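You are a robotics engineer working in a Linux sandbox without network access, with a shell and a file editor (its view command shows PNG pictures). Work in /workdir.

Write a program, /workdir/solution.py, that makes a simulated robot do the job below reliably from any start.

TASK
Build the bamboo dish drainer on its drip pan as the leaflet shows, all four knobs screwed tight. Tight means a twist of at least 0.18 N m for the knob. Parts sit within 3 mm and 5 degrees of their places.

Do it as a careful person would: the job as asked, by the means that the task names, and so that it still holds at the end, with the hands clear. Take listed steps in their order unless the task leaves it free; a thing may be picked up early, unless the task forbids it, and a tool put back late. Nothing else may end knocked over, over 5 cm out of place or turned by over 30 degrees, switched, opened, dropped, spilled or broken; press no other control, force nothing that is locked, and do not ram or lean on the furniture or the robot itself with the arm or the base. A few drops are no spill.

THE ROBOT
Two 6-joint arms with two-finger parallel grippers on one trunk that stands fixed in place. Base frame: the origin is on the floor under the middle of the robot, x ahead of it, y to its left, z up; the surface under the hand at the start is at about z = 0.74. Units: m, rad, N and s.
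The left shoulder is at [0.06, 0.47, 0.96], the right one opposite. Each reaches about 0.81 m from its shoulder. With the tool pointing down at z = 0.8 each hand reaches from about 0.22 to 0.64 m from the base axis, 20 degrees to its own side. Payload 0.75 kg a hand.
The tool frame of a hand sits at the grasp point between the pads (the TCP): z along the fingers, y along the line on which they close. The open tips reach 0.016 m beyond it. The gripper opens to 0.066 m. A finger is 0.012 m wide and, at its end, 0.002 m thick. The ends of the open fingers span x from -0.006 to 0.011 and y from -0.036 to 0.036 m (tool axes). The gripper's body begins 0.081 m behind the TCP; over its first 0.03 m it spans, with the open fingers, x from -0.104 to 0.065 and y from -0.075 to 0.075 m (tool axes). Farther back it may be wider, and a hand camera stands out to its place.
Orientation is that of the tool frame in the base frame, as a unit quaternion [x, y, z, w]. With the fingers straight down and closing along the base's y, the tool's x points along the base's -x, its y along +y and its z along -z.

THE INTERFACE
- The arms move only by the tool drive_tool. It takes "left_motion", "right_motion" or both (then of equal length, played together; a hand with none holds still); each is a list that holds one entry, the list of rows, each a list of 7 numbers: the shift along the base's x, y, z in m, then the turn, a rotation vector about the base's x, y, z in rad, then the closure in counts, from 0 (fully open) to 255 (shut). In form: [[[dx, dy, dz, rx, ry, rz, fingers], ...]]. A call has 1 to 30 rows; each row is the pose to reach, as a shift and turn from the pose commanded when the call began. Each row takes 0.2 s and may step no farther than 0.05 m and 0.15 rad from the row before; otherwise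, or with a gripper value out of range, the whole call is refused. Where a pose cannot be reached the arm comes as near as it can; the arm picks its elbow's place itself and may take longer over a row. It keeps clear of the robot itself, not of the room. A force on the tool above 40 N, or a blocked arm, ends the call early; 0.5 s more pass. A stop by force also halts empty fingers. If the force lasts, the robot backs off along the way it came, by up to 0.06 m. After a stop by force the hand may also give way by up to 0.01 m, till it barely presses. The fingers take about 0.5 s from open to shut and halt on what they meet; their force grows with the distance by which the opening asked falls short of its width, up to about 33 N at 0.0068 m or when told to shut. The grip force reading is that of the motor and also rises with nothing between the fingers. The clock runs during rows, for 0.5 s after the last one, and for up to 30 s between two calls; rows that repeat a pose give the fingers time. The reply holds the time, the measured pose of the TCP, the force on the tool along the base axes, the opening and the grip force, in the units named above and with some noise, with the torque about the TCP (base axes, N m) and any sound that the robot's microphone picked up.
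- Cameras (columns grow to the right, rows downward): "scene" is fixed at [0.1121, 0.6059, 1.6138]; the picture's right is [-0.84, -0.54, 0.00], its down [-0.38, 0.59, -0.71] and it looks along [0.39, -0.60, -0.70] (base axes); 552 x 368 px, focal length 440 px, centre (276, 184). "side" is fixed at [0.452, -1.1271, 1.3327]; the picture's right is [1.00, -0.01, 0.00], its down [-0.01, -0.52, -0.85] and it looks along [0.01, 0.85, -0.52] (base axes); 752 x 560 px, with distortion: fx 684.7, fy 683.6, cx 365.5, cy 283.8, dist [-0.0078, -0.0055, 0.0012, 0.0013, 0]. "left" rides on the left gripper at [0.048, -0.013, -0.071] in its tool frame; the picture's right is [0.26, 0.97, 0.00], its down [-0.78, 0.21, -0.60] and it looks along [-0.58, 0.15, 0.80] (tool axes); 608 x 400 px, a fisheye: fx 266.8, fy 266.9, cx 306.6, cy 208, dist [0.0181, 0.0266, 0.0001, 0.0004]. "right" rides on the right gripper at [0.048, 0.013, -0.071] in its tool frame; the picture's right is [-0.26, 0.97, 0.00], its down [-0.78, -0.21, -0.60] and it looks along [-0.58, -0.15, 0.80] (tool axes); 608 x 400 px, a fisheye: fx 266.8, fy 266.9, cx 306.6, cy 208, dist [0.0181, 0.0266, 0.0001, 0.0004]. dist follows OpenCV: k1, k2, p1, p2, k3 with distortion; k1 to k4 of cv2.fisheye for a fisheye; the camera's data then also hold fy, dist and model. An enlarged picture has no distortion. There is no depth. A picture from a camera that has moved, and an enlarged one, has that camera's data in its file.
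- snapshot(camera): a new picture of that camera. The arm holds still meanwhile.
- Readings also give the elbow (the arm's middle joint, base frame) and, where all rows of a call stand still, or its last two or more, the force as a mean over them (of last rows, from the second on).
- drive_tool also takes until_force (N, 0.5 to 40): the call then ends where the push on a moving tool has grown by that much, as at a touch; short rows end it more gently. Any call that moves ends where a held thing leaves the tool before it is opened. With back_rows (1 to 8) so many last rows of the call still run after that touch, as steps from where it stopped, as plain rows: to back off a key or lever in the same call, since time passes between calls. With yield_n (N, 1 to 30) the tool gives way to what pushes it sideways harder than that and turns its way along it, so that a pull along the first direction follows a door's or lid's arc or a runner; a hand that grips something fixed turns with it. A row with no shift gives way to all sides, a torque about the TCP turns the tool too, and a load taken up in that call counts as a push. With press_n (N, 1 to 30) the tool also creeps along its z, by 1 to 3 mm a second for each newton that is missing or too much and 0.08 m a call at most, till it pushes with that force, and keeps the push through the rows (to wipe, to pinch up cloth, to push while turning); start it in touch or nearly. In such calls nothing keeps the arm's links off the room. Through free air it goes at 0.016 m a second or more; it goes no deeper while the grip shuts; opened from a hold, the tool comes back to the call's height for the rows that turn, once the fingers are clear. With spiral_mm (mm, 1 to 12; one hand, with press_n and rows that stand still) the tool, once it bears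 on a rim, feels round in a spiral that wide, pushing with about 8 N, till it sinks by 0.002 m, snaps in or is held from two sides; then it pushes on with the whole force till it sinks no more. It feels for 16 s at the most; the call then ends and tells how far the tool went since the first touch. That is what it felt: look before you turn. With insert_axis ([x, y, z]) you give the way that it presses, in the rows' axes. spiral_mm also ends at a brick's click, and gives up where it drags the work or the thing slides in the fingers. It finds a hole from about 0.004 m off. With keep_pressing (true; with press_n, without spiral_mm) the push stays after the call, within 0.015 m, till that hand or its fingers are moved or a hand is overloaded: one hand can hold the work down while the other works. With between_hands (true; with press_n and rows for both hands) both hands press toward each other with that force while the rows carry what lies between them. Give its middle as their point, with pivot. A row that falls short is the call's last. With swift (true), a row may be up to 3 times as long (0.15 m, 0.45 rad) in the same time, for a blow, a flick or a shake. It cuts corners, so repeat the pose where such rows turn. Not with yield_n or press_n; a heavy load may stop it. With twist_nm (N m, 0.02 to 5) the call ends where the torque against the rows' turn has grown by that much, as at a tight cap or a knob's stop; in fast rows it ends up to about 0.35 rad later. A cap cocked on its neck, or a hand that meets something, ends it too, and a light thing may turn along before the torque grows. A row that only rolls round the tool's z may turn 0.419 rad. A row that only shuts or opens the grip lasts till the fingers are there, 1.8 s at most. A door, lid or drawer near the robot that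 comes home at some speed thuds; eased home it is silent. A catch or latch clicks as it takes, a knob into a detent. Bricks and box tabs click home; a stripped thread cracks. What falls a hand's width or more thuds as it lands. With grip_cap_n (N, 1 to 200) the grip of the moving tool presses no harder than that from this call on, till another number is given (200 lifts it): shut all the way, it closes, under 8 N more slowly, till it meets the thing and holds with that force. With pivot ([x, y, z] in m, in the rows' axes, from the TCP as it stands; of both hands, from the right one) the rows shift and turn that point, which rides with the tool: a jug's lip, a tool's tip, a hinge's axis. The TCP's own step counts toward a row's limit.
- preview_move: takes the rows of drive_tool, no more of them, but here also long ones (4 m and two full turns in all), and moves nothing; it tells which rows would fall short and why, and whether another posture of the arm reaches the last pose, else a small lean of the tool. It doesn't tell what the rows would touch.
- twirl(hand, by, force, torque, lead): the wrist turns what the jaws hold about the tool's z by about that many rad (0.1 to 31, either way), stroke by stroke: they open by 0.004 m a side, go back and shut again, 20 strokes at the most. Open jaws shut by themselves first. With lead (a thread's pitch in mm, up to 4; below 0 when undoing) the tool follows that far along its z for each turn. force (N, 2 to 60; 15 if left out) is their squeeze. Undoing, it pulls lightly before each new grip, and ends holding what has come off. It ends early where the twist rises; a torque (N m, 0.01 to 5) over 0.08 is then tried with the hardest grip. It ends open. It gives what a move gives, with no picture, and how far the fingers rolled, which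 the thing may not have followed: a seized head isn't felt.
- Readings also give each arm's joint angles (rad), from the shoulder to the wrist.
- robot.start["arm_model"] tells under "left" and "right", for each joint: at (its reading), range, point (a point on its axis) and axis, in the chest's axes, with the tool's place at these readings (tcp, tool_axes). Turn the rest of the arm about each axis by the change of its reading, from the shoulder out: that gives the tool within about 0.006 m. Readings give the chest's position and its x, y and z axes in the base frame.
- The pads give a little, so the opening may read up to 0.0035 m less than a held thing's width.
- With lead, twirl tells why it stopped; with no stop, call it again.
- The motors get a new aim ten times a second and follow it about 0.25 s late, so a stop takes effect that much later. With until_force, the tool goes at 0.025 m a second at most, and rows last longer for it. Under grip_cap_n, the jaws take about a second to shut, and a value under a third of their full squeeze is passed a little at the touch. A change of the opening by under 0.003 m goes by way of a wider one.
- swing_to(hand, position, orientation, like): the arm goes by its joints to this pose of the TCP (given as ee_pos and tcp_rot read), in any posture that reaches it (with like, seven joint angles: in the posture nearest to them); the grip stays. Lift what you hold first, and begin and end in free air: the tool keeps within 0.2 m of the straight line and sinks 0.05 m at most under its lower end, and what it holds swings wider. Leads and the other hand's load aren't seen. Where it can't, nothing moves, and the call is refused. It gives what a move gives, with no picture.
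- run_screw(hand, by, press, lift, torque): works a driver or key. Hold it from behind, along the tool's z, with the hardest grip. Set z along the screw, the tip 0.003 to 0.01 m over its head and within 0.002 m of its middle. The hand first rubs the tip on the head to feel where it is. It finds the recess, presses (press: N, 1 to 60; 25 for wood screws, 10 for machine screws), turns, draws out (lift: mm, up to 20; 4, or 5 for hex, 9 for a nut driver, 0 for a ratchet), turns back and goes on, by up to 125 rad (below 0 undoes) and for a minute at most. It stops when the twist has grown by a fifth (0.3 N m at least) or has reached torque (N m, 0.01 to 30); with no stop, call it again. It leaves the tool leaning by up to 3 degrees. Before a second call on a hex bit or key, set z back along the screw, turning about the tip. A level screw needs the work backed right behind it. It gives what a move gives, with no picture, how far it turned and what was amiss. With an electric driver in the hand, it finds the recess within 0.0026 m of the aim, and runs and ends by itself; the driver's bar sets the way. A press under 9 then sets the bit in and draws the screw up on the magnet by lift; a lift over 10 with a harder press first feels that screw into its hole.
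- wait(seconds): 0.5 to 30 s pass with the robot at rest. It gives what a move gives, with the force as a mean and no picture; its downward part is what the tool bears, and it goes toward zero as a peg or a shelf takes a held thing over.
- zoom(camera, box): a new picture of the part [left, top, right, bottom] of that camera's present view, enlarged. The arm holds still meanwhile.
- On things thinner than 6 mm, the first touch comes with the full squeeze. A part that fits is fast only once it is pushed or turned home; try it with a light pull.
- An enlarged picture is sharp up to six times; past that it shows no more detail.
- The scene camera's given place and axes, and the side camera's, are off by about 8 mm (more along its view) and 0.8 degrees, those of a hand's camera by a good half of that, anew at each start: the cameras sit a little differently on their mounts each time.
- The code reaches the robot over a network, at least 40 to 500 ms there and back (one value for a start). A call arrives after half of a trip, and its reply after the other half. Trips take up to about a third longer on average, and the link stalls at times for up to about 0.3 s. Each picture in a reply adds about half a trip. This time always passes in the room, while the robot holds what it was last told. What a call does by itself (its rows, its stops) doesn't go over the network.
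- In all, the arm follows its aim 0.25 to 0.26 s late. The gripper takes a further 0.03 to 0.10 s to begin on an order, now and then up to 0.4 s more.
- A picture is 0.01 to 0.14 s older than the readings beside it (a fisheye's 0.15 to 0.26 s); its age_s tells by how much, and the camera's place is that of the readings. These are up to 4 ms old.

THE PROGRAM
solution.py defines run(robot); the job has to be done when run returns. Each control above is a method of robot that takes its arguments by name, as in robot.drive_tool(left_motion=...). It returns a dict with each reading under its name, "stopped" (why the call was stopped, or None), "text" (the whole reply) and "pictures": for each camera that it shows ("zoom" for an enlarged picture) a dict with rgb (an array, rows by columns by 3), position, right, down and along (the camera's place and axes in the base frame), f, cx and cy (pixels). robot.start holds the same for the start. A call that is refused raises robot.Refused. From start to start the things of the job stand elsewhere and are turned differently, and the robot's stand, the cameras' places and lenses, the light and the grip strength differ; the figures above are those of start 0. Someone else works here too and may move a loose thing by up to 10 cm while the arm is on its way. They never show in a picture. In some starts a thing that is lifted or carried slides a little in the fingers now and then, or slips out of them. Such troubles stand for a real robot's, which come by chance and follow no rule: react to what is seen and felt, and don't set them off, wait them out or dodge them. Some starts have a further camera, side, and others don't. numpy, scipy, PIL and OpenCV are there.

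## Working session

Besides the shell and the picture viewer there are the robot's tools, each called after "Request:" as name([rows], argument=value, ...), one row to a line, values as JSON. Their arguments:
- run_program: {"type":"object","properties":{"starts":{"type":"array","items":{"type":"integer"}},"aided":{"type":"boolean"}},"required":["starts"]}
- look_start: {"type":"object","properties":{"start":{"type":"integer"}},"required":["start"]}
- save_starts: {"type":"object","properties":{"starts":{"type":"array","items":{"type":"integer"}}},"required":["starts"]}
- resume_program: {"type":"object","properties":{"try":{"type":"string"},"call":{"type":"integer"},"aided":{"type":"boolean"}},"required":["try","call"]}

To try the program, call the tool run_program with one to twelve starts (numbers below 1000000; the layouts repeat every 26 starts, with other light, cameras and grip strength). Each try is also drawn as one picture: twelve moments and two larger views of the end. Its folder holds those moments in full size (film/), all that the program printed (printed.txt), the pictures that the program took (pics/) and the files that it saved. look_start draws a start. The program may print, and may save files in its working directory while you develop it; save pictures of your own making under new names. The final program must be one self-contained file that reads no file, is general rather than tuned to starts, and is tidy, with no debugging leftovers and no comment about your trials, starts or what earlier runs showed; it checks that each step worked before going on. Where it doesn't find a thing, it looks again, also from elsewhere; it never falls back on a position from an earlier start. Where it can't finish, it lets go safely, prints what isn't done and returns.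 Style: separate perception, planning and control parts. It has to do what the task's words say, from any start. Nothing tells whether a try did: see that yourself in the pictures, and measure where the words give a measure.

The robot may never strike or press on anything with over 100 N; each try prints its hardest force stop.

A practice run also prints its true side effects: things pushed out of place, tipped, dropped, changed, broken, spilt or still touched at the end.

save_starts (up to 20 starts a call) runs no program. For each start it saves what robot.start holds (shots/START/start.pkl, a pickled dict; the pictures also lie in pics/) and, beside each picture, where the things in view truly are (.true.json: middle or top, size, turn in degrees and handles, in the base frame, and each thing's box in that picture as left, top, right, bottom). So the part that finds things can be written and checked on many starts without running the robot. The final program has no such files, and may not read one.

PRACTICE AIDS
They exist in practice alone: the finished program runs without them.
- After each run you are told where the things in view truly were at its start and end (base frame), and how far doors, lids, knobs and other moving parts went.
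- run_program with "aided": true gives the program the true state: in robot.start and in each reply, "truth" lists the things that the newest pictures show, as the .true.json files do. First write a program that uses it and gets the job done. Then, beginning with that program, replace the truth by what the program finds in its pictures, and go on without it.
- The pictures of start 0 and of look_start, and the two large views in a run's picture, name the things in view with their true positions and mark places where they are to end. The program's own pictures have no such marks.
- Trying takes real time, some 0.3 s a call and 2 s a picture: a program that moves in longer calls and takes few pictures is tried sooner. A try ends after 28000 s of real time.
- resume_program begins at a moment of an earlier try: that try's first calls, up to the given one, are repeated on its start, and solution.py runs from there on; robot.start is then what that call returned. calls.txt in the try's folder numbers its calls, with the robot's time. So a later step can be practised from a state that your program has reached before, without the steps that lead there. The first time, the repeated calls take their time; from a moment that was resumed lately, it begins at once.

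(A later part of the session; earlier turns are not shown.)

View /workdir/pics/m1.png

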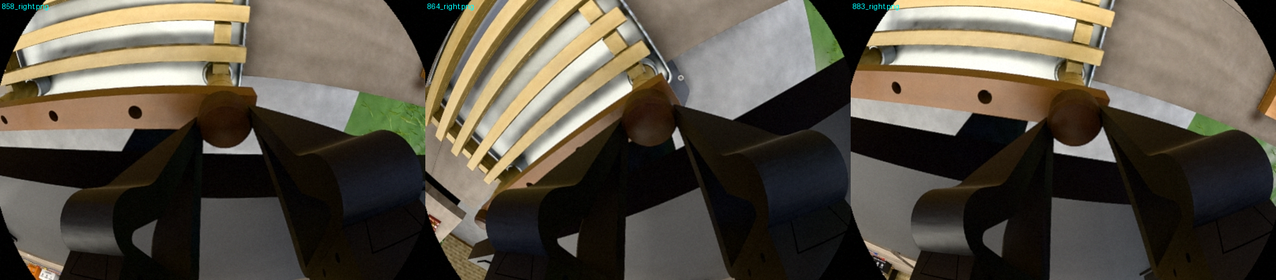

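```bash
cd /workdir && ls && wc -l src/*.py && grep -n "def " src/i_handling.py && cat solution.py | head -80
```

```text
__pycache__
build.py
dev
ends.py
last.sh
layouts.py
lg.sh
mont.py
mv.sh
ov.py
pattern.py
pics
runs
sheet.py
shots
solution.py
src
start0
sum.sh
   166 src/a_geometry.py
   113 src/b_kit.py
   113 src/c_kinematics.py
   954 src/d_perception.py
   156 src/e_space.py
   522 src/f_grasps.py
   205 src/g_control.py
   163 src/h_workshop.py
   296 src/i_handling.py
   173 src/j_job.py
  2861 total
16:    def expect(self, evidence, part):
21:    def close_on(self, arm, part, hold):
31:    def take_hold(self, part, hold):
52:    def recover(self):
64:    def pick(self, part, hold):
69:    def let_go(self, arm, part, parent):
74:    def check_load(self, part, arms, points, *others):
80:    def put_down(self, part, frame, is_suspect):
96:    def shed(self, part):
104:    def hand_over(self, part, frame, hold):
120:    def unsettle(self, part=None):
127:    def watch(self, fitting, eyes):
133:    def sight(self, fitting):
147:    def lower(self, fitting, height):
154:    def enter(self, fitting):
179:    def fit(self, part, seat, frame):
200:    def check_seat(self, fitting):
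218:    def inspect(self):
234:    def centre_on(self, arm, fitting):
247:    def screw(self, knob, linkage):
278:    def slide(self, hold, sweep):
import numpy as np
from scipy.spatial.transform import Rotation
def run(robot):
    r=robot.start
    h=min(('left','right'),key=lambda h:r[h+'_ee_pos'][2])
    ax=Rotation.from_quat(r[h+'_tcp_rot']).as_matrix()[:,2]
    def show(t,r): print(t,'q %.3f twist %.3f'%(r[h+'_joint angles'][-1],-ax@r[h+'_torque']),r[h+'_force'],r[h+'_finger_gap'],r[h+'_grasp_force'],r[h+'_ee_pos'],(r['stopped'] or '')[:30] if t!='start' else '')
    show('start',r);robot.snapshot(camera=h)
    def roll(a,n=1,still=2,**k):
        rows=[[0,0,0,*(ax*a*min(i+1,n)/n),255] for i in range(n+still)]
        r=robot.drive_tool(**{h+'_motion':[rows]},**k);show('roll %.2f/%d'%(a,n),r)
    roll(0)
    for k in range(2): roll(.1,2)
    roll(.4,4,0);roll(0,1,8);robot.snapshot(camera=h)
    for k in range(14): roll(-.03)
    for k in range(4): roll(-.1)
    robot.snapshot(camera=h)
    for k in range(18): roll(.05)
```

```bash
cd /workdir && cat src/i_handling.py
```

```text
# ======================================================================================
# Control: handling parts
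# ======================================================================================

# How far a part may shift and turn in the fingers (in the tool's axes), when it is let go, and a knob on its stud.
SLIPPING = np.array([0.003, 0.0005, 0.003, 0.01, 0.06, 0.03])
SETTLING = np.r_[[0.0015] * 3, [0.02] * 3]
ON_STUD = np.array([3e-4, 3e-4, 0.001, 0.01, 0.01, 0])
# Twists in N m at which a knob has met the rail, and at which it is well past the 0.18 N m asked for.
SNUG, TIGHT = 0.13, 0.3


class Handler(Workshop):
    """Picks parts up, passes them on, puts them down and fits them."""

    def expect(self, evidence, part):
        if pooled([evidence[each] for each in self.scene.group(part)]).refutes:
            self.scene.lose(part)
            raise Setback(f"the {part} is not where it was")

    def close_on(self, arm, part, hold):
        arm.settle(part.pose() @ hold.tool)
        arm.grip(0)
        TRACE("note", "closed", arm.linkage.gap, hold.width)
        if not -0.0045 < arm.linkage.gap - hold.width < 0.002:
            arm.grip(max(hold.width, arm.linkage.gap) + OPENING)
            if part.root().parent is None:
                self.scene.lose(part.root())
            raise Setback(f"the fingers missed the {part}")

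    def take_hold(self, part, hold):
        arm = self.arm_of(hold.linkage)
        arm.set_gap(hold.width + OPENING)
        self.approach(arm, part.pose() @ hold.tool, APPROACH)
        planned = part.pose() @ hold.tool
        self.scene.loosen(part.root(), lying(0.002, 0.01))
        evidence = self.look([arm], bounds(part), part.root())
        self.expect(evidence, part.root())
        self.expect(evidence, part)
        if part.parent is None and part.kind in GRASPS and evidence[part].merit < 0.42 and part.mishaps < 2:
            self.scene.lose(part)
            raise Setback(f"the {part} doesn't look as it should")
        if length(difference(part.pose() @ hold.tool, planned)[:3]) > 0.008:
            raise Setback(f"the {part} has moved")
        above = shift(0.014 * Z) @ part.pose() @ hold.tool
        arm.glide(above)
        if length((above - arm.linkage.pose())[:2, 3]) > 0.003:
            arm.settle(above, 0.003)
        self.close_on(arm, part, hold)
        return arm

    def recover(self):
        """After a setback: notes what the hands have lost, frees them from what they shouldn't hold and lifts them clear."""
        for arm in self.arms:
            part = self.held(arm)
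            if part:
                arm.grip(0)
                if arm.linkage.gap < 0.004:
                    self.scene.lose(part)
            if not self.held(arm) and arm.closure == 255:
                arm.grip(arm.linkage.gap + OPENING)
            self.withdraw(arm, 0)

    def pick(self, part, hold):
        arm = self.take_hold(part, hold)
        self.scene.put(part, arm.linkage, part.pose(), SETTLING)
        self.withdraw(arm, 0.11 if part.kind in PEGS else APPROACH)

    def let_go(self, arm, part, parent):
        frame = part.pose()
        arm.grip(arm.linkage.gap + OPENING)
        self.scene.put(part, parent, frame, SETTLING)

    def check_load(self, part, arms, points, *others):
        """Looks at how a part sits in the fingers."""
        if part.parent.gap < 0.004:
            raise Setback(f"the {part} has left the fingers")
        return self.look(arms, points, part, *others)

    def put_down(self, part, frame, is_suspect):
        """A part that has given trouble is suspect of not being the way up that it seemed."""
        arm = self.arm_of(part.parent)
        self.approach(arm, frame @ inverse(part.local), 0.035)
        self.unsettle(part)
        if self.check_load(part, [arm], np.vstack([bounds(part), transform(frame, part.kind.bounds)]))[part].refutes:
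            return self.shed(part)
        arm.glide(shift(0.005 * Z) @ frame @ inverse(part.local))
        arm.settle(frame @ inverse(part.local), 0.002)
        self.let_go(arm, part, None)
        self.scene.put(part, None, frame, lying(0.003, 0.03))
        self.withdraw(arm)
        self.expect(self.look([arm], bounds(part), part), part)
        if is_suspect:
            self.examine(arm, part)

    def shed(self, part):
        """Lowers a part until it touches, and lets it go. It then has to be found again."""
        arm = self.arm_of(part.parent)
        arm.send(np.linspace(0, np.r_[(TABLE - bounds(part)[:, 2].min()) * Z, 0, 0, 0], 16)[1:], until_force=12)
        self.let_go(arm, part, None)
        self.scene.lose(part)
        self.withdraw(arm)

    def hand_over(self, part, frame, hold):
        giver, taker = self.arm_of(part.parent), self.arm_of(hold.linkage)
        back = shift(-APPROACH * Z)
        self.park(taker)
        self.approach(giver, frame @ inverse(part.local), 0)
        taker.set_gap(hold.width + 2 * OPENING)
        self.travel(taker, taker.linkage.solve(part.pose() @ hold.tool @ back), False)
        self.scene.loosen(part, SLIPPING, giver.linkage.pose())
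        if not self.check_load(part, self.arms, bounds(part))[part].confirms:
            raise Setback(f"the {part} can't be made out in the hand")
        taker.glide(part.pose() @ hold.tool)
        self.close_on(taker, part, hold)
        giver.grip(giver.linkage.gap + 2 * OPENING)
        self.scene.put(part, taker.linkage, taker.linkage.pose() @ inverse(hold.tool), SETTLING)
        giver.glide(giver.linkage.pose() @ back)

    def unsettle(self, part=None):
        """Allows that the rack has moved a little, and a part in the fingers too."""
        self.scene.loosen(self.scene.pan, lying(0.0015, 0.008))
        self.scene.sway(0.015)
        if part:
            self.scene.loosen(part, SLIPPING, part.parent.pose())

    def watch(self, fitting, eyes):
        """Brings the free hand's camera to a fresh side of a seat, clear of the hand that will work there."""
        hand, rack = fitting.part.parent, [fitting.part, *self.scene.group(self.scene.pan)]
        watcher, ahead = self.rig.other(self.arm_of(hand)), [hand.solve(fitting.tool(0))]
        eyes.append(self.go_and_see(watcher, fitting.mates(), rack, eyes[-1:], ahead))

    def sight(self, fitting):
        """Measures a held part against its seat with both cameras; tells whether the result can be relied on."""
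        scene, part = self.scene, fitting.part
        TRACE("before", part)
        evidence = self.check_load(part, self.arms, fitting.area(), scene.pan)
        self.expect(evidence, scene.pan)
        rack = pooled([evidence[each] for each in scene.group(scene.pan) if each.kind in (fitting.seat.bearer, *RAILS)])
        doubt = scene.doubt(part, fitting.seat.keys, scene.pan)
        TRACE("sighted", fitting, doubt)
        if not (rack.confirms and evidence[part].confirms):
            self.unsettle(part)
            return False
        return doubt < 0.001 and (evidence[part].ends > 0.35 or part.kind.is_round)

    def lower(self, fitting, height):
        """Moves a part to a height right above its seat, and returns by how much it stays too high."""
        arm = self.arm_of(fitting.part.parent)
        arm.nudge(height * Z - fitting.offsets().mean(0), fitting.part.pose()[:3, 3])
        TRACE("note", "lowered to", height / MM, fitting.offsets() / MM, arm.force)
        return fitting.offsets()[:, 2].mean() - height

    def enter(self, fitting):
        """Lines a part up just above its seat and lowers it until it is in or is held up; tells whether it went in.

        A knob that has sunk onto its thread may have caught, and would take the rack along if it were lifted again.
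        """
        arm, entry, depth = self.arm_of(fitting.part.parent), fitting.seat.entry, fitting.depth()
        TRACE("save", "lined", fitting)
        arm.glide(fitting.tool(entry + 0.006))
        for height in (0.0045, 0.004, 0.0035, 0.003, 0.003, 0.0025):
            self.lower(fitting, entry + height)
            if length(fitting.offsets()[:, :2].mean(0)) < 0.0005:
                break
        excess = 0.0
        for height in np.linspace(entry - 0.003, depth - 0.002, int((entry - depth) / 0.007) + 2):
            shortfall = self.lower(fitting, height)
            excess += shortfall
            if shortfall > 0.005:
                break
        if excess > 0.006:
            arm.shift_aim(excess * Z)
        if fitting.part.kind is not KNOB or not fitting.has_entered():
            self.unsettle(fitting.part)
            self.sight(fitting)
        return fitting.has_entered()

    def fit(self, part, seat, frame):
        arm, scene, eyes = self.arm_of(part.parent), self.scene, []
        fitting = Fitting(scene, part, seat, inverse(scene.pan.pose()) @ frame)
        self.approach(arm, fitting.tool(0), seat.entry + 0.02)
        self.unsettle(part)
        self.watch(fitting, eyes)
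        self.sight(fitting)
        for _ in range(5):
            if not fitting.is_feasible():
                raise Setback(f"the {part} can't go in as it now sits in the fingers")
            arm.glide(fitting.tool(seat.entry + 0.012))
            self.watch(fitting, eyes)
            if self.sight(fitting) and self.enter(fitting):
                break
        else:
            raise Setback(f"the {part} doesn't go in")
        self.let_go(arm, part, scene.pan)
        part.seat = seat
        self.withdraw(arm)
        self.check_seat(fitting)

    def check_seat(self, fitting):
        """Looks whether a part sits in its seat, and from fresh sides if it seems not to."""
        scene, part, eyes = self.scene, fitting.part, []
        for arm in (None, *self.arms):
            if arm:
                eyes.append(self.go_and_see(arm, fitting.mates(), [part, scene.pan], eyes))
            self.unsettle()
            scene.loosen(part, SETTLING)
            evidence = self.look(self.arms, fitting.area(), scene.pan, part)
            TRACE("note", "seated", part, fitting.offsets() / MM, part.pose()[:2, 2] / MM)
            if fitting.is_home() and not evidence[part].refutes:
                return
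        self.expect(evidence, scene.pan)
        if not part.tight and not scene.is_built_on(part):
            self.expect(evidence, part)
            part.seat = None
            raise Setback(f"the {part} doesn't sit right")

    def inspect(self):
        """Looks the whole rack over, and returns the parts that don't seem to sit right."""
        scene, eyes = self.scene, []
        rack = scene.group(scene.pan)
        for arm in self.arms:
            eyes.append(self.go_and_see(arm, np.vstack([bounds(part)[::7] for part in rack]), rack, eyes))
        self.unsettle()
        evidence = self.look(self.arms, np.vstack([bounds(part) for part in rack]), scene.pan)
        self.expect(evidence, scene.pan)
        fittings = [Fitting.of_seated(scene, part) for part in rack if part.seat]
        TRACE("note", "inspected", np.array([abs(fitting.offsets()).max() for fitting in fittings]) / MM)
        for fitting in fittings:
            if evidence[fitting.part].refutes or not fitting.is_home():
                self.check_seat(fitting)
        return [fitting.part for fitting in fittings if not fitting.is_home()]

    def centre_on(self, arm, fitting):
        """Looks at a knob on its stud; the rack is light and shifts a little with each stroke."""
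        scene, knob = self.scene, fitting.part
        height = np.clip(fitting.offsets()[0, 2], 0, THREAD * MM)
        scene.put(knob, scene.pan, shift(height * Z) @ fitting.goal(), ON_STUD, seat=fitting.seat)
        self.unsettle()
        evidence = self.look([arm], fitting.area(), scene.pan)
        self.expect(evidence, scene.pan)
        if evidence[knob].refutes:
            self.withdraw(arm)
            self.check_seat(fitting)
            raise Setback("a knob has shifted")

    def screw(self, knob, linkage):
        """Runs a knob down its thread stroke by stroke, slowly near the rail, and tightens it. The hand winds back above it."""
        arm, fitting = self.arm_of(linkage), Fitting.of_seated(self.scene, knob)
        wide, snug = 0.052, False
        self.park(self.rig.other(arm))
        arm.set_gap(wide)
        self.approach(arm, screwing_tool(fitting, linkage), 0.02)
        self.centre_on(arm, fitting)
        arm.glide(shift(0.012 * Z) @ screwing_tool(fitting, linkage))
        for _ in range(20):
            self.centre_on(arm, fitting)
            arm.settle(screwing_tool(fitting, linkage, snug), 0.0012)
            if snug:
                knob.tight = arm.stroke(0, 0.54, stride=0.02, twist_nm=TIGHT) or arm.twist > TIGHT - 0.03
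                snug = arm.twist > SNUG
            else:
                stride = 0.3 if fitting.offsets()[0, 2] > 0.002 else 0.1
                snug = arm.stroke(0, JOINT_HIGH[5] - linkage.joints[5], -0.002, stride, 22, twist_nm=SNUG)
            TRACE("note", "stroke", snug, knob.tight, arm.twist, linkage.gap, linkage.joints[5], fitting.offsets() / MM, (linkage.pose()[:3, 3] - fitting.goal()[:3, 3]) / MM, arm.force)
            if linkage.gap < 0.023:
                knob.tight = False
                break
            if knob.tight:
                break
            arm.stroke(wide, JOINT_LOW[5] - linkage.joints[5], 0.02)
        arm.grip(wide)
        self.withdraw(arm)
        self.check_seat(fitting)
        if not knob.tight:
            raise Setback("a knob hasn't come tight")

    def slide(self, hold, sweep):
        """Pulls the pan through these poses. It can swivel between the fingers, so it is looked for afterwards."""
        scene = self.scene
        self.park(self.arm_of(scene.other(hold.linkage)))
        arm = self.take_hold(scene.pan, hold)
        grasp = inverse(scene.pan.pose()) @ arm.linkage.pose()
        TRACE("save", "slide", (hold, sweep))
        try:
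            arm.drag(sweep[1:] @ grasp)
        finally:
            point = arm.linkage.pose()[:3, 3]
            frame = flat_pose(*point[:2], heading(arm.linkage.pose() @ inverse(grasp))) @ shift(-grasp[:3, 3] * (1, 1, 0))
            scene.put(scene.pan, None, frame, lying(0.004, 0.06), shift(point))
            scene.sway(0.02)
        arm.grip(hold.width + OPENING)
        self.withdraw(arm)
        self.go_and_see(self.rig.other(arm), bounds(scene.pan), scene.group(scene.pan))
        self.expect(self.look(self.arms, bounds(scene.pan), scene.pan), scene.pan)
        TRACE("note", "pan off", difference(scene.pan.pose(), sweep[-1]) / MM, "turned", difference(sweep[-1], sweep[0]) / MM)
```

```bash
cd /workdir && cat src/g_control.py src/j_job.py
```

```text
# ======================================================================================
# Control
# ======================================================================================

FULL_SQUEEZE = 200


class Setback(Exception):
    """A step went wrong in a way that a new look and a new attempt may mend."""


class Arm:
    """Moves one arm to true poses, allowing for its sag and for the friction in its joints.

    A joint stays put until its aim is LAG beyond where it would come to rest without friction.
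    """

    COMPLIANCE = np.array([10, 2.45, 2.4, 13, 8, 45]) * 1e-3
    LAG = np.array([2.5, 11, 6, 3, 3, 2]) * 1e-3
    MASSES = ((1, UPPER_ARM / 2, 0.8), (2, FOREARM * Z / 2, 0.73), (6, np.array([-0.015, 0, -0.11]), 0.8))

    def __init__(self, rig, linkage):
        self.rig, self.linkage, self.name = rig, linkage, linkage.name
        self.slack = np.zeros(6)
        self.closure = 0
        self.force, self.twist = np.zeros(3), 0.0

    def take_readings(self, reply):
        tool = pose(Rotation.from_quat(reply[self.name + "_tcp_rot"]).as_matrix(), reply[self.name + "_ee_pos"])
        joints = self.linkage.read_joints(tool)
        self.slack = np.clip(self.slack + self.linkage.joints - joints, -self.LAG, self.LAG)
        self.linkage.joints, self.linkage.gap = joints, reply[self.name + "_finger_gap"]
        self.force, self.twist = np.array(reply[self.name + "_force"]), -tool[:3, 2] @ reply[self.name + "_torque"]

    def sag(self, joints):
        frames = self.linkage.frames(joints)
        torques = np.zeros(6)
        for link, centre, mass in self.MASSES:
            moments = np.cross(transform(frames[link], centre) - frames[:6, :3, 3], -9.81 * mass * Z)
            torques += (moments * Linkage.axes(frames)).sum(1) * (np.arange(6) <= link)
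        return self.COMPLIANCE * torques

    def aim(self):
        """The joint angles that the motors are aiming at, as far as the readings tell."""
        return self.linkage.joints - self.sag(self.linkage.joints) + self.slack

    def drive(self, aims, pace):
        """Sends the motors' aim through these joint angles, in rows as long as the pace allows."""
        def span(a, b):
            step = difference(a, b)
            return max(length(step[:3]) / 0.045, length(step[3:]) / 0.14)

        aim, before = self.aim(), self.linkage.joints
        corners = [self.linkage.read_pose(joints) for joints in (aim, *aims)]
        marks = np.cumsum([0] + [span(a, b) + 1e-6 for a, b in itertools.pairwise(corners)])
        places = np.interp(np.linspace(0, marks[-1], int(marks[-1] / pace) + 2), marks, np.arange(len(marks)))
        tools = [displaced(corners[int(k)], k % 1 * difference(corners[int(k) + 1], corners[int(k)]))
                 for k in places[:-1]] + 2 * [corners[-1]]
        for first in range(0, len(tools) - 1, 30):
            rows = tools[first + 1:first + 31]
            stopped = self.send([difference(tool, tools[first]) for tool in rows])["stopped"]
            TRACE("short", span(rows[-1], self.linkage.read_pose(self.aim())))
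            if stopped or span(rows[-1], self.linkage.read_pose(self.aim())) > 1.2:
                self.slack = np.zeros(6)
                raise Setback(f"the {self.name} arm was stopped: {stopped or 'it fell short of its aim'}")
        moved = self.linkage.joints - before
        way = np.sign(aims[-1] - (aim, *aims)[-2])
        return way, moved, aims[-1] + self.sag(self.linkage.joints) - self.linkage.joints

    def steer(self, aims, pace):
        way, moved, slack = self.drive(aims, pace)
        sliding = (len(aims) > 1) | (moved * way > 0.004)
        self.slack = np.where(sliding, way * self.LAG, np.clip(slack, -self.LAG, self.LAG))

    def send(self, steps, closures=None, **options):
        rows = [[*map(float, step), closure] for step, closure in zip(steps, closures or itertools.repeat(self.closure))]
        return self.rig.call("drive_tool", **{self.name + "_motion": [rows]}, **options)

    def follow(self, path, pace=1.0):
        """Moves the joints along a path of postures."""
        aims, slack = [], self.slack
        for before, joints in itertools.pairwise([self.linkage.joints, *path]):
            slack = np.clip(slack + 6 * (joints - before), -self.LAG, self.LAG)
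            aims.append(joints - self.sag(joints) + slack)
        self.drive(aims, pace)
        self.slack = slack
        TRACE("follow", self, path[-1])

    def glide(self, goal, pace=0.5):
        """Moves the tool in a straight line."""
        start = self.linkage.pose()
        step = difference(goal, start)
        count = int(length(step[:3]) / 0.015 + length(step[3:]) / 0.1) + 1
        self.follow([self.linkage.solve(displaced(start, step * (k + 1) / count)) for k in range(count)], pace)

    def drag(self, tools):
        """Pulls something over the table through these poses. The arm trails, so the aim leads and at last gives way again."""
        self.follow(self.linkage.solve(tools), 0.25)
        excess = np.zeros(3)
        for pulls_left in (3, 2, 1, 0):
            behind = (tools[-1] - self.linkage.pose())[:3, 3] * (1, 1, 0)
            excess += behind
            TRACE("note", "behind", behind[:2] / MM, self.force, self.twist, self.linkage.gap)
            if length(behind) < 0.003 or length(excess) > 0.05 or not pulls_left:
                break
            self.shift_aim(behind)
        self.shift_aim(-excess)

    def nudge(self, wanted, point, pace=0.25):
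        """Moves a point that rides on the tool by a small way. The aim is only shifted, since it turns in coarse steps."""
        linkage = self.linkage
        jacobian = linkage.jacobian(linkage.joints)
        to_joints = np.linalg.inv(jacobian)[:, :3]
        to_point = adjoint(shift(linkage.pose()[:3, 3] - point))[:3] @ jacobian
        step = np.zeros(3)
        for _ in range(40):
            slack = self.slack + to_joints @ step
            step += 0.6 * (wanted - to_point @ (slack - np.clip(slack, -self.LAG, self.LAG)))
        self.steer([linkage.read_joints(shift(step) @ linkage.read_pose(self.aim()))], pace)

    def settle(self, goal, tolerance=0.001):
        """Brings the tool to rest at a pose nearby. What the nudges fall short by adds up to a push, so that is bounded."""
        excess = np.zeros(3)
        for _ in range(5):
            error = difference(goal, self.linkage.pose())
            TRACE("settle", self, error)
            if length(error[3:]) > 0.03:
                self.glide(goal)
            elif length(error[:3] * (1, 1, 0.7)) > tolerance:
                self.nudge(error[:3], goal[:3, 3])
            else:
                return
            excess += (goal - self.linkage.pose())[:3, 3]
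            if length(excess) > 0.018:
                self.shift_aim(-excess)
                raise Setback(f"the {self.name} hand is held up")

    def shift_aim(self, way):
        self.send(np.linspace(0, np.r_[way, 0, 0, 0], 4)[1:])

    def set_gap(self, gap):
        """The fingers take this gap during the next move."""
        self.closure = int(np.clip(255 * (1 - gap / 0.0655), 0, 255))

    def easing(self):
        """The shift of the aim that takes the slack out of the joints, so that a jolt won't move the tool."""
        step = -self.linkage.jacobian(self.linkage.joints)[:3] @ self.slack
        self.slack = np.zeros(6)
        return step

    def grip(self, gap, squeeze=FULL_SQUEEZE):
        step, before = np.r_[self.easing(), 0, 0, 0], self.closure
        self.set_gap(gap)
        self.send([step, step], [before, self.closure], grip_cap_n=squeeze)

    def stroke(self, gap, angle, rise=0.0, stride=0.4, squeeze=FULL_SQUEEZE, **options):
        """Sets the fingers, lifts the aim and rolls the tool, as far as one call goes; tells whether the twist ended the roll."""
        axis, before, step = self.linkage.read_pose(self.aim())[:3, 2], self.closure, self.easing()
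        rolls = np.linspace(0, angle, int(np.ceil(abs(angle) / stride)) + 1)[:28]
        self.set_gap(gap)
        reply = self.send(2 * [np.r_[step, 0, 0, 0]] + [np.r_[step + rise * Z, roll * axis] for roll in rolls],
                          [before] + [self.closure] * (len(rolls) + 1), grip_cap_n=squeeze, **options)
        lifting = np.linalg.inv(self.linkage.jacobian(self.linkage.joints))[:, 2]
        self.slack = np.clip(lifting * rise * (not reply["stopped"]), -self.LAG, self.LAG)
        if reply["stopped"] and "torque" not in reply["stopped"]:
            raise Setback(f"the {self.name} arm was stopped: {reply['stopped']}")
        return bool(reply["stopped"])


class Rig:
    """The robot: its two arms and their cameras."""

    PICTURE_AGE = 0.26

    def __init__(self, robot):
        self.robot, self.has_moved = robot, False
        start = robot.start
        self.arms = [Arm(self, Linkage(name, np.add(start["chest position"], start["arm_model"][name]["point"][1])))
                     for name in ("right", "left")]
        for arm in self.arms:
            arm.take_readings(start)
            arm.slack = np.zeros(6)

    def other(self, arm):
        return self.arms[arm is self.arms[0]]

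    def call(self, control, **arguments):
        try:
            reply = getattr(self.robot, control)(**arguments)
        except self.robot.Refused as refusal:
            raise Setback(f"the robot refused a move: {refusal}") from refusal
        self.has_moved = control != "zoom"
        if self.has_moved:
            for arm in self.arms:
                arm.take_readings(reply)
        TRACE("call", control, arguments, reply)
        return reply

    def picture(self, arm, window):
        """A picture is older than its readings, so it is put off until the arms have been at rest that long."""
        time.sleep(self.PICTURE_AGE * self.has_moved)
        reply = self.call("zoom", camera=arm.name, box=[int(edge) for edge in window])
        return View(reply["pictures"]["zoom"], arm.linkage, self.other(arm).linkage)


# ======================================================================================
# The job
# ======================================================================================

class Job:
    """Works through the leaflet's steps. Each move is chosen afresh from the scene as it then is."""

    PATIENCE = 36

    def __init__(self, robot):
        self.hands = Handler(robot)
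        self.scene = self.hands.scene
        self.home_yaw = self.slide = self.subject = self.setback = None
        self.free_slides, self.fumbles = 3, 0
        self.inspected_for, self.flaws, self.immovable = LEAFLET[0], [], []
        self.most_done = self.idle_moves = 0

    def get_bearings(self):
        scene = self.scene
        views, blank = self.hands.survey(), scene.save()
        if not calibrate(scene, views) or not scene.pan.located:
            scene.restore(blank)
            raise Setback("the parts can't be made out")
        map_surroundings(scene, views)
        self.home_yaw = heading(scene.pan.pose())

    def done(self):
        return [part.seat for part in self.scene.parts if part.seat and (part.tight or part.kind is not KNOB)]

    def step(self):
        """The first step of the leaflet that isn't done; empty at the end."""
        return next((step for step in LEAFLET if not set(step) <= set(self.done())), [])

    def open_seats(self):
        return [seat for seat in self.step() if all(part.seat is not seat for part in self.scene.parts)]

    def is_due(self, part):
        return not part.seat and any(seat.kind is part.kind for seat in self.open_seats())

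    def held(self):
        return [part for part in self.scene.parts if part.parent in self.scene.linkages]

    def router(self, part):
        if self.slide or self.fumbles >= 2 or not self.is_due(part):
            return clearing_router(self.scene, part, self.slide.sweep if self.slide else ())
        return seating_router(self.scene, part, self.open_seats())

    def carry_on(self, router):
        part = router.part
        for _ in range(4):
            leg = router.leg()
            TRACE("op", "leg", part, leg)
            if leg.frame is None:
                break
            if leg.taker:
                self.hands.hand_over(part, leg.frame, leg.taker)
            elif router.seating and leg.goal is not None:
                return self.hands.fit(part, self.open_seats()[leg.goal], leg.frame)
            else:
                return self.hands.put_down(part, leg.frame, self.fumbles >= 2)
        raise Setback(f"there is no way on for the {part}")

    def move_one_of(self, parts):
        """Takes the handiest of the parts a stage further; tells whether any could be taken."""
        plan = best_pick([self.router(part) for part in parts])
        if plan:
            router, hold = plan
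            self.subject = router.part
            TRACE("op", "pick", router.part, hold)
            self.hands.pick(router.part, hold)
            self.carry_on(router)
        return bool(plan)

    def tighten_a_knob(self):
        """Tells whether there was a loose knob on its stud and in reach."""
        for knob in self.scene.parts:
            hand = knob.kind is KNOB and knob.seat and not knob.tight and screwing_hand(self.scene, knob)
            if hand:
                self.subject = knob
                TRACE("op", "screw", knob, hand)
                self.hands.screw(knob, hand)
                return True
        return False

    def plan_slide(self, forced):
        seats = [seat for seat in self.step() if seat not in self.done()]
        parts = list(filter(self.is_due, self.scene.parts))
        self.slide = plan_slide(self.scene, seats, parts, self.home_yaw, self.immovable, forced)
        self.free_slides = max(self.free_slides - 1, 0) if self.slide else 0
        if forced and not self.slide:
            raise Setback("no part can be brought to its place")

    def move_pan(self):
        blockers = self.slide.blockers(self.scene)
        if self.move_one_of(blockers):
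            return
        slide, self.slide, self.subject = self.slide, None, self.scene.pan
        self.immovable = self.immovable + blockers if blockers else []
        if blockers:
            raise Setback("the pan's way can't be cleared")
        TRACE("op", "slide", self.scene.pan, slide)
        self.hands.slide(slide.hold, slide.sweep)

    def advance(self):
        """Makes the one move that is most urgent."""
        scene, held = self.scene, self.held()
        if self.home_yaw is None:
            self.get_bearings()
        elif held and self.fumbles >= 5:
            self.hands.shed(held[0])
        elif scene.missing():
            self.hands.seek()
            claim_seats(scene)
        elif held:
            self.carry_on(self.router(held[0]))
        elif self.move_one_of(strays(scene)):
            pass
        elif self.inspected_for != self.step():
            self.flaws, self.inspected_for = self.hands.inspect(), self.step()
        elif self.slide:
            self.move_pan()
        elif self.free_slides:
            self.plan_slide(False)
        elif not self.tighten_a_knob() and not self.move_one_of(filter(self.is_due, scene.parts)):
            self.plan_slide(True)

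    def is_finished(self):
        return not self.step() and not self.inspected_for

    def work(self):
        """Goes on until the drainer stands, or until many moves in a row have brought it no further."""
        while not self.is_finished() and self.idle_moves < self.PATIENCE:
            TRACE("save", "step", None)
            try:
                if self.setback:
                    self.hands.recover()
                self.setback, self.fumbles = None, self.fumbles * bool(self.held())
                self.advance()
            except Setback as setback:
                TRACE("setback", setback)
                self.setback, self.fumbles = str(setback), self.fumbles + 1
                if self.subject:
                    self.subject.mishaps += 1
            self.idle_moves = 0 if len(self.done()) > self.most_done else self.idle_moves + 1
            self.most_done = max(self.most_done, len(self.done()))

    def stand_back(self):
        """Puts down what is still held, and takes the hands away."""
        for part in self.held():
            with suppress(Setback):
                self.carry_on(clearing_router(self.scene, part, ()))
        for part in self.held():
            with suppress(Setback):
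                self.hands.shed(part)
        for arm in self.hands.arms:
            with suppress(Setback):
                self.hands.recover()
                self.hands.park(arm)

    def report(self):
        missing = Counter(seat.kind.name for step in LEAFLET for seat in step if seat not in self.done())
        if self.is_finished() and not self.flaws:
            return "The drainer is built and its four knobs are tight."
        notes = [f"{count} x {name} not fitted" for name, count in missing.items()]
        notes += [f"one {part} may not sit right" for part in self.flaws] + [self.setback] * bool(self.setback)
        return "Not done: " + "; ".join(notes or ["the last check of the drainer"]) + "."


def run(robot):
    job = Job(robot)
    job.work()
    job.stand_back()
    print(job.report())
```

```bash
cd /workdir && cat src/b_kit.py src/h_workshop.py; grep -n "def screwing_tool" -A22 src/f_grasps.py
```

```text
# ======================================================================================
# The kit. A part's frame lies under its middle, x along its length, z up as built.
# ======================================================================================

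SOCKET_X, SOCKET_Y = 115.0, 85.0
ENDS, SIDES = (-SOCKET_X, SOCKET_X), (-SOCKET_Y, SOCKET_Y)
PAN_FLOOR = 3.7
POST_TOP, STUD_TOP, BAR_TOP = 88.0, 113.0, 45.0
SLAT_PITCH, SLAT_NOTCH = 30.0, 4.0
RAIL_TOP, TENON, THREAD = 14.0, 13.0, 6.0
LONG_PEG_HOLES = (-78.0, -26.0, 26.0, 78.0)
SHORT_PEG_HOLES = (-65.0, 0.0, 65.0)


class Kind:
    """A kind of part: its solids, and the rolls about its x axis in which it can lie."""

    def __init__(self, name, solids, rolls=(0,), is_round=False):
        self.name, self.solids, self.is_round = name, solids, is_round
        self.material = solids[0].material
        self.corners = np.vstack([solid.corners for solid in solids])
        self.low, self.high = self.corners.min(0), self.corners.max(0)
        self.middle = (self.low + self.high) / 2
        self.bounds = np.array(box(*zip(self.low, self.high)))
        self.cloud = cloud(solids, 0.008)
        points = self.low + (self.high - self.low) * scattered(3000)
        self.samples = points[np.any([solid.contains(points) for solid in solids], 0)][:48]
        self.spins = turn(Z, np.linspace(0, 2 * np.pi, 16 if is_round else 2, endpoint=False))
        self.rests = []
        for roll in rolls:
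            rolled = turn(X, np.radians(roll)) @ shift(-solids[0].middle)
            self.rests.append(shift(-Z * transform(rolled, self.corners)[:, 2].min()) @ rolled)


def pan_solids():
    """The floor, four walls and four sockets."""
    tray = np.array(rounded_rectangle(129, 99, 2, 0) + rounded_rectangle(140, 110, 13.8, 13.2))
    shapes = [box((-127, 127), (-97, 97), (0, PAN_FLOOR))]
    shapes += [tray[tray[:, axis] * side > 0] for axis in (0, 1) for side in (-1, 1)]
    shapes += [lathe([(15, 3), (15, 24.5), (13.5, 26)], x, y) for x in ENDS for y in SIDES]
    return [Solid(corners, "steel") for corners in shapes]


def frame_solids():
    solids = [Solid(box((-76, 76), (-6, 6), (32.8, BAR_TOP)), "bamboo")]
    for x in SIDES:
        solids.append(Solid(lathe([(9, 0), (10, 1), (10, POST_TOP)], x), "bamboo"))
        solids.append(Solid(lathe([(2.75, POST_TOP), (2.75, STUD_TOP - 1), (1.8, STUD_TOP)], x, sides=12), "bamboo"))
    for k in range(-3, 3):
        low, high = max(k * SLAT_PITCH + 6.6, -76), min((k + 1) * SLAT_PITCH - 6.6, 76)
        tooth = box((low, high), (-6, 6), (BAR_TOP, 51.8)) + box((low + 1.5, high - 1.5), (-5, 5), (53.3,))
        solids.append(Solid(tooth, "bamboo"))
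    return solids


def slat_solids():
    spans = ((-133, -121.6), (-108.4, 108.4), (121.6, 133))
    return [Solid(box((-133, 133), (-6, 6), (SLAT_NOTCH, 15.3)) + box((-132.3, 132.3), (-5.3, 5.3), (16,)), "bamboo")] + [
        Solid(box((low, high), (-6, 6), (1.5, SLAT_NOTCH)) + box((low + 1.5, high - 1.5), (-5, 5), (0,)), "bamboo")
        for low, high in spans]


def rail_solids(peg_holes):
    holes = [(x, 4.0) for x in peg_holes] + [(-SOCKET_X, 3.4), (SOCKET_X, 3.4)]
    return [Solid(box((-133, 133), (-11, 11), (0, RAIL_TOP)), "rail")] + [
        Solid(lathe([(r, z - 0.02), (r, z + 0.02)], x, sides=16), "hole") for x, r in holes for z in (0, RAIL_TOP)]


def peg_solids(height):
    return [Solid(lathe([(6.5, TENON), (6.5, height - 12), (3, height)]), "bamboo"),
            Solid(lathe([(3, 0), (3.9, 1), (3.9, TENON)], sides=16), "bamboo")]


PAN = Kind("drip pan", pan_solids())
BLOCK = Kind("peg block", [Solid(box((-85, 85), (-40, 40), (0, 20)), "block")])
FRAME = Kind("end frame", frame_solids(), (90,))
SLAT = Kind("slat", slat_solids(), (0, 90, 180))
LONG_RAIL = Kind("four-peg rail", rail_solids(LONG_PEG_HOLES), (0, 90))
SHORT_RAIL = Kind("three-peg rail", rail_solids(SHORT_PEG_HOLES), (0, 90))
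KNOB = Kind("knob", [Solid(lathe([(13.9, 0), (13.9, 12), (11.8, 15)]), "knob")], (0, 90, 180), is_round=True)
LONG_PEG = Kind("long peg", peg_solids(113), (90,), is_round=True)
SHORT_PEG = Kind("short peg", peg_solids(78), (90,), is_round=True)
RAILS, PEGS = (LONG_RAIL, SHORT_RAIL), (LONG_PEG, SHORT_PEG)

LOOSE_KINDS = [PAN, BLOCK, LONG_RAIL, SHORT_RAIL] + 2 * [FRAME] + 5 * [SLAT] + 4 * [KNOB]
PEGS_IN_BLOCK = ([(LONG_PEG, shift(np.array([x, 21, 7]) * MM)) for x in (-63, -21, 21, 63)]
                 + [(SHORT_PEG, shift(np.array([x, -21, 7]) * MM)) for x in (-42, 0, 42)])


class Seat:
    """A part's place on the pan. Its key points meet the bearing parts when it is still entry above that place."""

    def __init__(self, kind, bearer, place, entry, keys=(0,), yaw=0.0):
        self.kind, self.bearer, self.entry = kind, bearer, entry * MM
        self.local = shift(np.array(place) * MM) @ turn(Z, yaw)
        self.keys = np.outer(keys, X) * MM

    def nearest(self, local):
        """Of the poses that a part can have in this seat, the one most like this pose on the pan."""
        return max(self.local @ self.kind.spins, key=lambda ideal: np.trace(inverse(ideal) @ local))


# The pan is the same both ways round. Its y axis, and so the side of the long pegs, is taken to point this way.
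FAR_SIDE = np.array([1, -0.3, 0])
DECK = PAN_FLOOR + POST_TOP + RAIL_TOP
LEAFLET = [
    [Seat(FRAME, PAN, (x, 0, PAN_FLOOR), 26 - PAN_FLOOR, SIDES, np.pi / 2) for x in ENDS],
    [Seat(SLAT, FRAME, (0, k * SLAT_PITCH, PAN_FLOOR + BAR_TOP - SLAT_NOTCH), 12, ENDS) for k in range(-2, 3)],
    [Seat(kind, FRAME, (0, y, DECK - RAIL_TOP), STUD_TOP - POST_TOP, ENDS) for kind, y in zip((SHORT_RAIL, LONG_RAIL), SIDES)],
    [Seat(KNOB, FRAME, (x, y, DECK), STUD_TOP - POST_TOP - RAIL_TOP) for x in ENDS for y in SIDES],
    [Seat(LONG_PEG, LONG_RAIL, (x, SOCKET_Y, DECK - TENON), TENON) for x in LONG_PEG_HOLES],
    [Seat(SHORT_PEG, SHORT_RAIL, (x, -SOCKET_Y, DECK - TENON), TENON) for x in SHORT_PEG_HOLES],
]
# ======================================================================================
# Control: moving about and looking
# ======================================================================================

def bounds(part):
    return transform(part.pose(), part.kind.bounds)


class Workshop:
    """Joins the robot to the scene: moves that keep clear of things, and looks that update the scene."""

    PARKED = np.array([-0.2, -0.35, 1.95, 0.0, 1.4, 0.0])
    SURVEY = np.array([
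        (0.06, 0.12, 1.76, 0.18, 0.67, 2.6), (0.42, 0.22, 1.97, 1.1, 0.35, 1.45), (0.75, 0.0, 1.9, 0.62, 0.81, 1.4),
        (-0.64, 0.13, 1.83, 0.72, 1.03, 1.0), (0.45, 0.32, 1.51, 0.59, 1.12, 0.7), (0.34, 0.32, 1.29, 0.2, 1.58, 0.0),
        (-0.53, 0.05, 1.98, 0.35, 1.43, -1.2), (0.58, -0.24, 2.45, -0.48, 0.43, -2.2)])
    WIDE = (110, 10, 500, 390)

    def __init__(self, robot):
        self.rig = Rig(robot)
        self.arms = self.rig.arms
        self.scene = Scene([arm.linkage for arm in self.arms])
        self.outlooks = {arm: outlooks(arm.linkage) for arm in self.arms}
        self.table_rgb = {}

    @staticmethod
    def mirrored(arm, posture):
        return posture * np.where((1, 0, 0, 1, 0, 1), -arm.linkage.side, 1)

    def arm_of(self, linkage):
        return self.arms[self.scene.linkages.index(linkage)]

    def held(self, arm):
        return next((part for part in self.scene.parts if part.parent is arm.linkage), None)

    def travel(self, arm, posture, insist=True):
        path = Space(self.scene, arm.linkage).path(posture)
        if path is None and insist:
            self.park(self.rig.other(arm), False)
            path = Space(self.scene, arm.linkage).path(posture)
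        if path is None:
            raise Setback(f"the {arm.name} arm has no clear path")
        arm.follow(path)

    def park(self, arm, insist=True):
        posture = np.r_[self.mirrored(arm, self.PARKED)[:5], arm.linkage.joints[5]]
        if abs(posture - arm.linkage.joints).max() > 0.1:
            self.travel(arm, posture, insist)

    def approach(self, arm, tool, height):
        """Brings the tool to a height above a pose, with the other arm out of the way down to it."""
        space = Space(self.scene, arm.linkage)
        headroom = space.headroom(tool, height)
        postures = arm.linkage.solve(shift(np.outer((headroom, 0), Z)) @ tool)
        if space.separation(postures).min() < 0.025:
            self.park(self.rig.other(arm))
        self.travel(arm, postures[0])

    def withdraw(self, arm, least=0.03):
        """Lifts the hand straight up until it is free to travel."""
        tool = arm.linkage.pose()
        height = Space(self.scene, arm.linkage).headroom(tool, least)
        if height:
            arm.glide(shift(height * Z) @ tool)

    def survey(self):
        views = []
        for arm in self.arms:
            self.park(self.rig.other(arm))
            own = []
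            for posture in self.mirrored(arm, self.SURVEY):
                self.travel(arm, np.minimum(posture, (0.15, 9, 9, 9, 9, 9)) if arm.linkage.side > 0 else posture)
                own.append(self.rig.picture(arm, self.WIDE))
            self.table_rgb[arm] = table_colour(own)
            for view in own:
                view.balance(self.table_rgb[arm])
            views += own
        return views

    def picture(self, arm, points=None):
        """A wide view, or one enlarged to what the camera sees of the points."""
        window = self.WIDE
        if points is not None:
            pixels = np.clip(lens_pixels(arm.linkage.pose() @ arm.linkage.mount(), points), (50, 0), (558, 400))
            low, high = pixels.min(0) - 14, pixels.max(0) + 14
            middle, half = (low + high) / 2, np.maximum((high - low) / 2, 50)
            window = np.clip([middle - half, middle + half], 0, LENS_SIZE).ravel()
        view = self.rig.picture(arm, window)
        view.balance(self.table_rgb[arm])
        return view

    def look(self, arms, points, *doubtful):
        views = [self.picture(arm, points) for arm in arms]
        TRACE("prelook", arms, doubtful)
        evidence = self.scene.update(views, doubtful)
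        TRACE("look", evidence)
        for part in self.scene.lying():
            if part.kind in GRASPS and evidence[part].points >= 25 and evidence[part].share < 0.2:
                self.scene.lose(part)
                raise Setback(f"the {part} is not where it was")
        return evidence

    def go_and_see(self, arm, points, parts, earlier=(), ahead=(), steep=0.35):
        """Brings the camera to where it best sees the points, which lie on the parts, and returns its place."""
        other = self.rig.other(arm).linkage
        solids = other.solids(other.joints, other.gap) + self.scene.solids(parts)
        space = Space(self.scene, arm.linkage, ahead)
        for posture in itertools.islice(viewpoints(space, self.outlooks[arm], points, solids, earlier, steep), 8):
            if np.array_equal(posture, arm.linkage.joints):
                break
            path = space.path(posture)
            if path is not None:
                arm.follow(path)
                break
        return (arm.linkage.pose() @ arm.linkage.mount())[:3, 3]

    def seek(self):
        """Looks for the parts whose places are unknown: first where they were last, then all over the table."""
        scene = self.scene
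        places = [part.last_pose[:2, 3] for part in scene.missing() if part.last_pose is not None]
        rounds = [np.array([scene.table[0, 0] + x, y]) for x in (0.13, 0.36)
                  for y in np.linspace(*scene.table[:, 1] + (0.14, -0.14), 5)]
        rounds.sort(key=lambda place: length(place - places[0]) if places else place[1])
        for place, count in [(place, 4) for place in places] + [(place, 2) for place in rounds]:
            area = np.r_[place, TABLE] + box(*2 * [(-0.13, -0.04, 0.04, 0.13)], (0.02,))
            arm = min(self.arms, key=lambda each: length(each.linkage.shoulder[:2] - place) + bool(self.held(each)))
            self.park(self.rig.other(arm))
            eyes, views = [], []
            for _ in range(count):
                eyes.append(self.go_and_see(arm, area, scene.parts, eyes, steep=0.65))
                views.append(self.picture(arm, np.r_[place, TABLE] + box((-0.2, 0.2), (-0.2, 0.2), (0,))))
                for part in self.review(views, place) if len(views) > 1 else ():
                    if len(part.kind.rests) > 1:
                        self.examine(arm, part)
                if not scene.missing():
                    return
        raise Setback("some parts are nowhere to be seen")

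    def review(self, views, place):
        """Finds afresh those loose parts that the views don't show in their places, and returns them."""
        scene = self.scene
        TRACE("views", views, place)
        for part in scene.lying():
            scene.loosen(part, lying(0.001, 0.005))
        evidence = scene.observe(views, reaches=(12, 6))
        TRACE("look", evidence)
        for part in scene.lying():
            if pooled([evidence[each] for each in scene.group(part)]).refutes and best_views(views, part.middle(), 1):
                scene.lose(part)
        missing = scene.missing()
        while scene.missing() and hunt(scene, views, place):
            scene.observe(views, reaches=(8, 4))
        return [part for part in missing if part.located]

    def examine(self, arm, part):
        """Takes two close looks at a part's nearer end, to learn which side is up."""
        reach = max(part.kind.high[0] - 0.018, 0) * X
        ends = transform(part.pose(), part.kind.middle + [reach, -reach])
        end, eyes, views = ends[length(ends - arm.linkage.shoulder).argmin()], [], []
        for _ in range(2):
            eyes.append(self.go_and_see(arm, end[None], [part], eyes, steep=0.5))
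            views.append(self.picture(arm, end[None]))
        find_upper_side(self.scene, part, views)
311:def screwing_tool(fitting, linkage, is_snug=False):
312-    """The upright tool over a knob's stud, its tips just clear of the rail and its wrist wound right back.
313-
314-    The middle of the pads lies beside the wrist's axis; the short, hard last stroke needs the knob right between them.
315-    """
316-    height = FINGER_TIP + 0.0035 + 0.8 * np.clip(fitting.offsets()[0, 2], 0, THREAD * MM)
317-    joints = linkage.solve(pose(rotation(np.pi * Y), fitting.goal()[:3, 3] + height * Z))
318-    return linkage.pose(np.r_[joints[:5], JOINT_LOW[5]]) @ shift(-FINGER_MIDDLE * (1 if is_snug else 0.6) * X)
319-
320-
321-def screwing_hand(scene, knob):
322-    """The hand that best reaches a knob on its stud, or None."""
323-    costs = [strain(linkage, pose(rotation(np.pi * Y), knob.middle() + 0.012 * Z) @ KNOB.spins, 0.1).min()
324-             for linkage in scene.linkages]
325-    return scene.linkages[np.argmin(costs)] if np.isfinite(min(costs)) else None
326-
327-
328-def seating_router(scene, part, seats):
329-    """Goals of the wrong kind cost infinitely much."""
330-    goals = scene.pan.pose() @ np.array([seat.local for seat in seats])
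331-    return Router(scene, part, goals, [0 if seat.kind is part.kind else np.inf for seat in seats], True)
332-
333-
```

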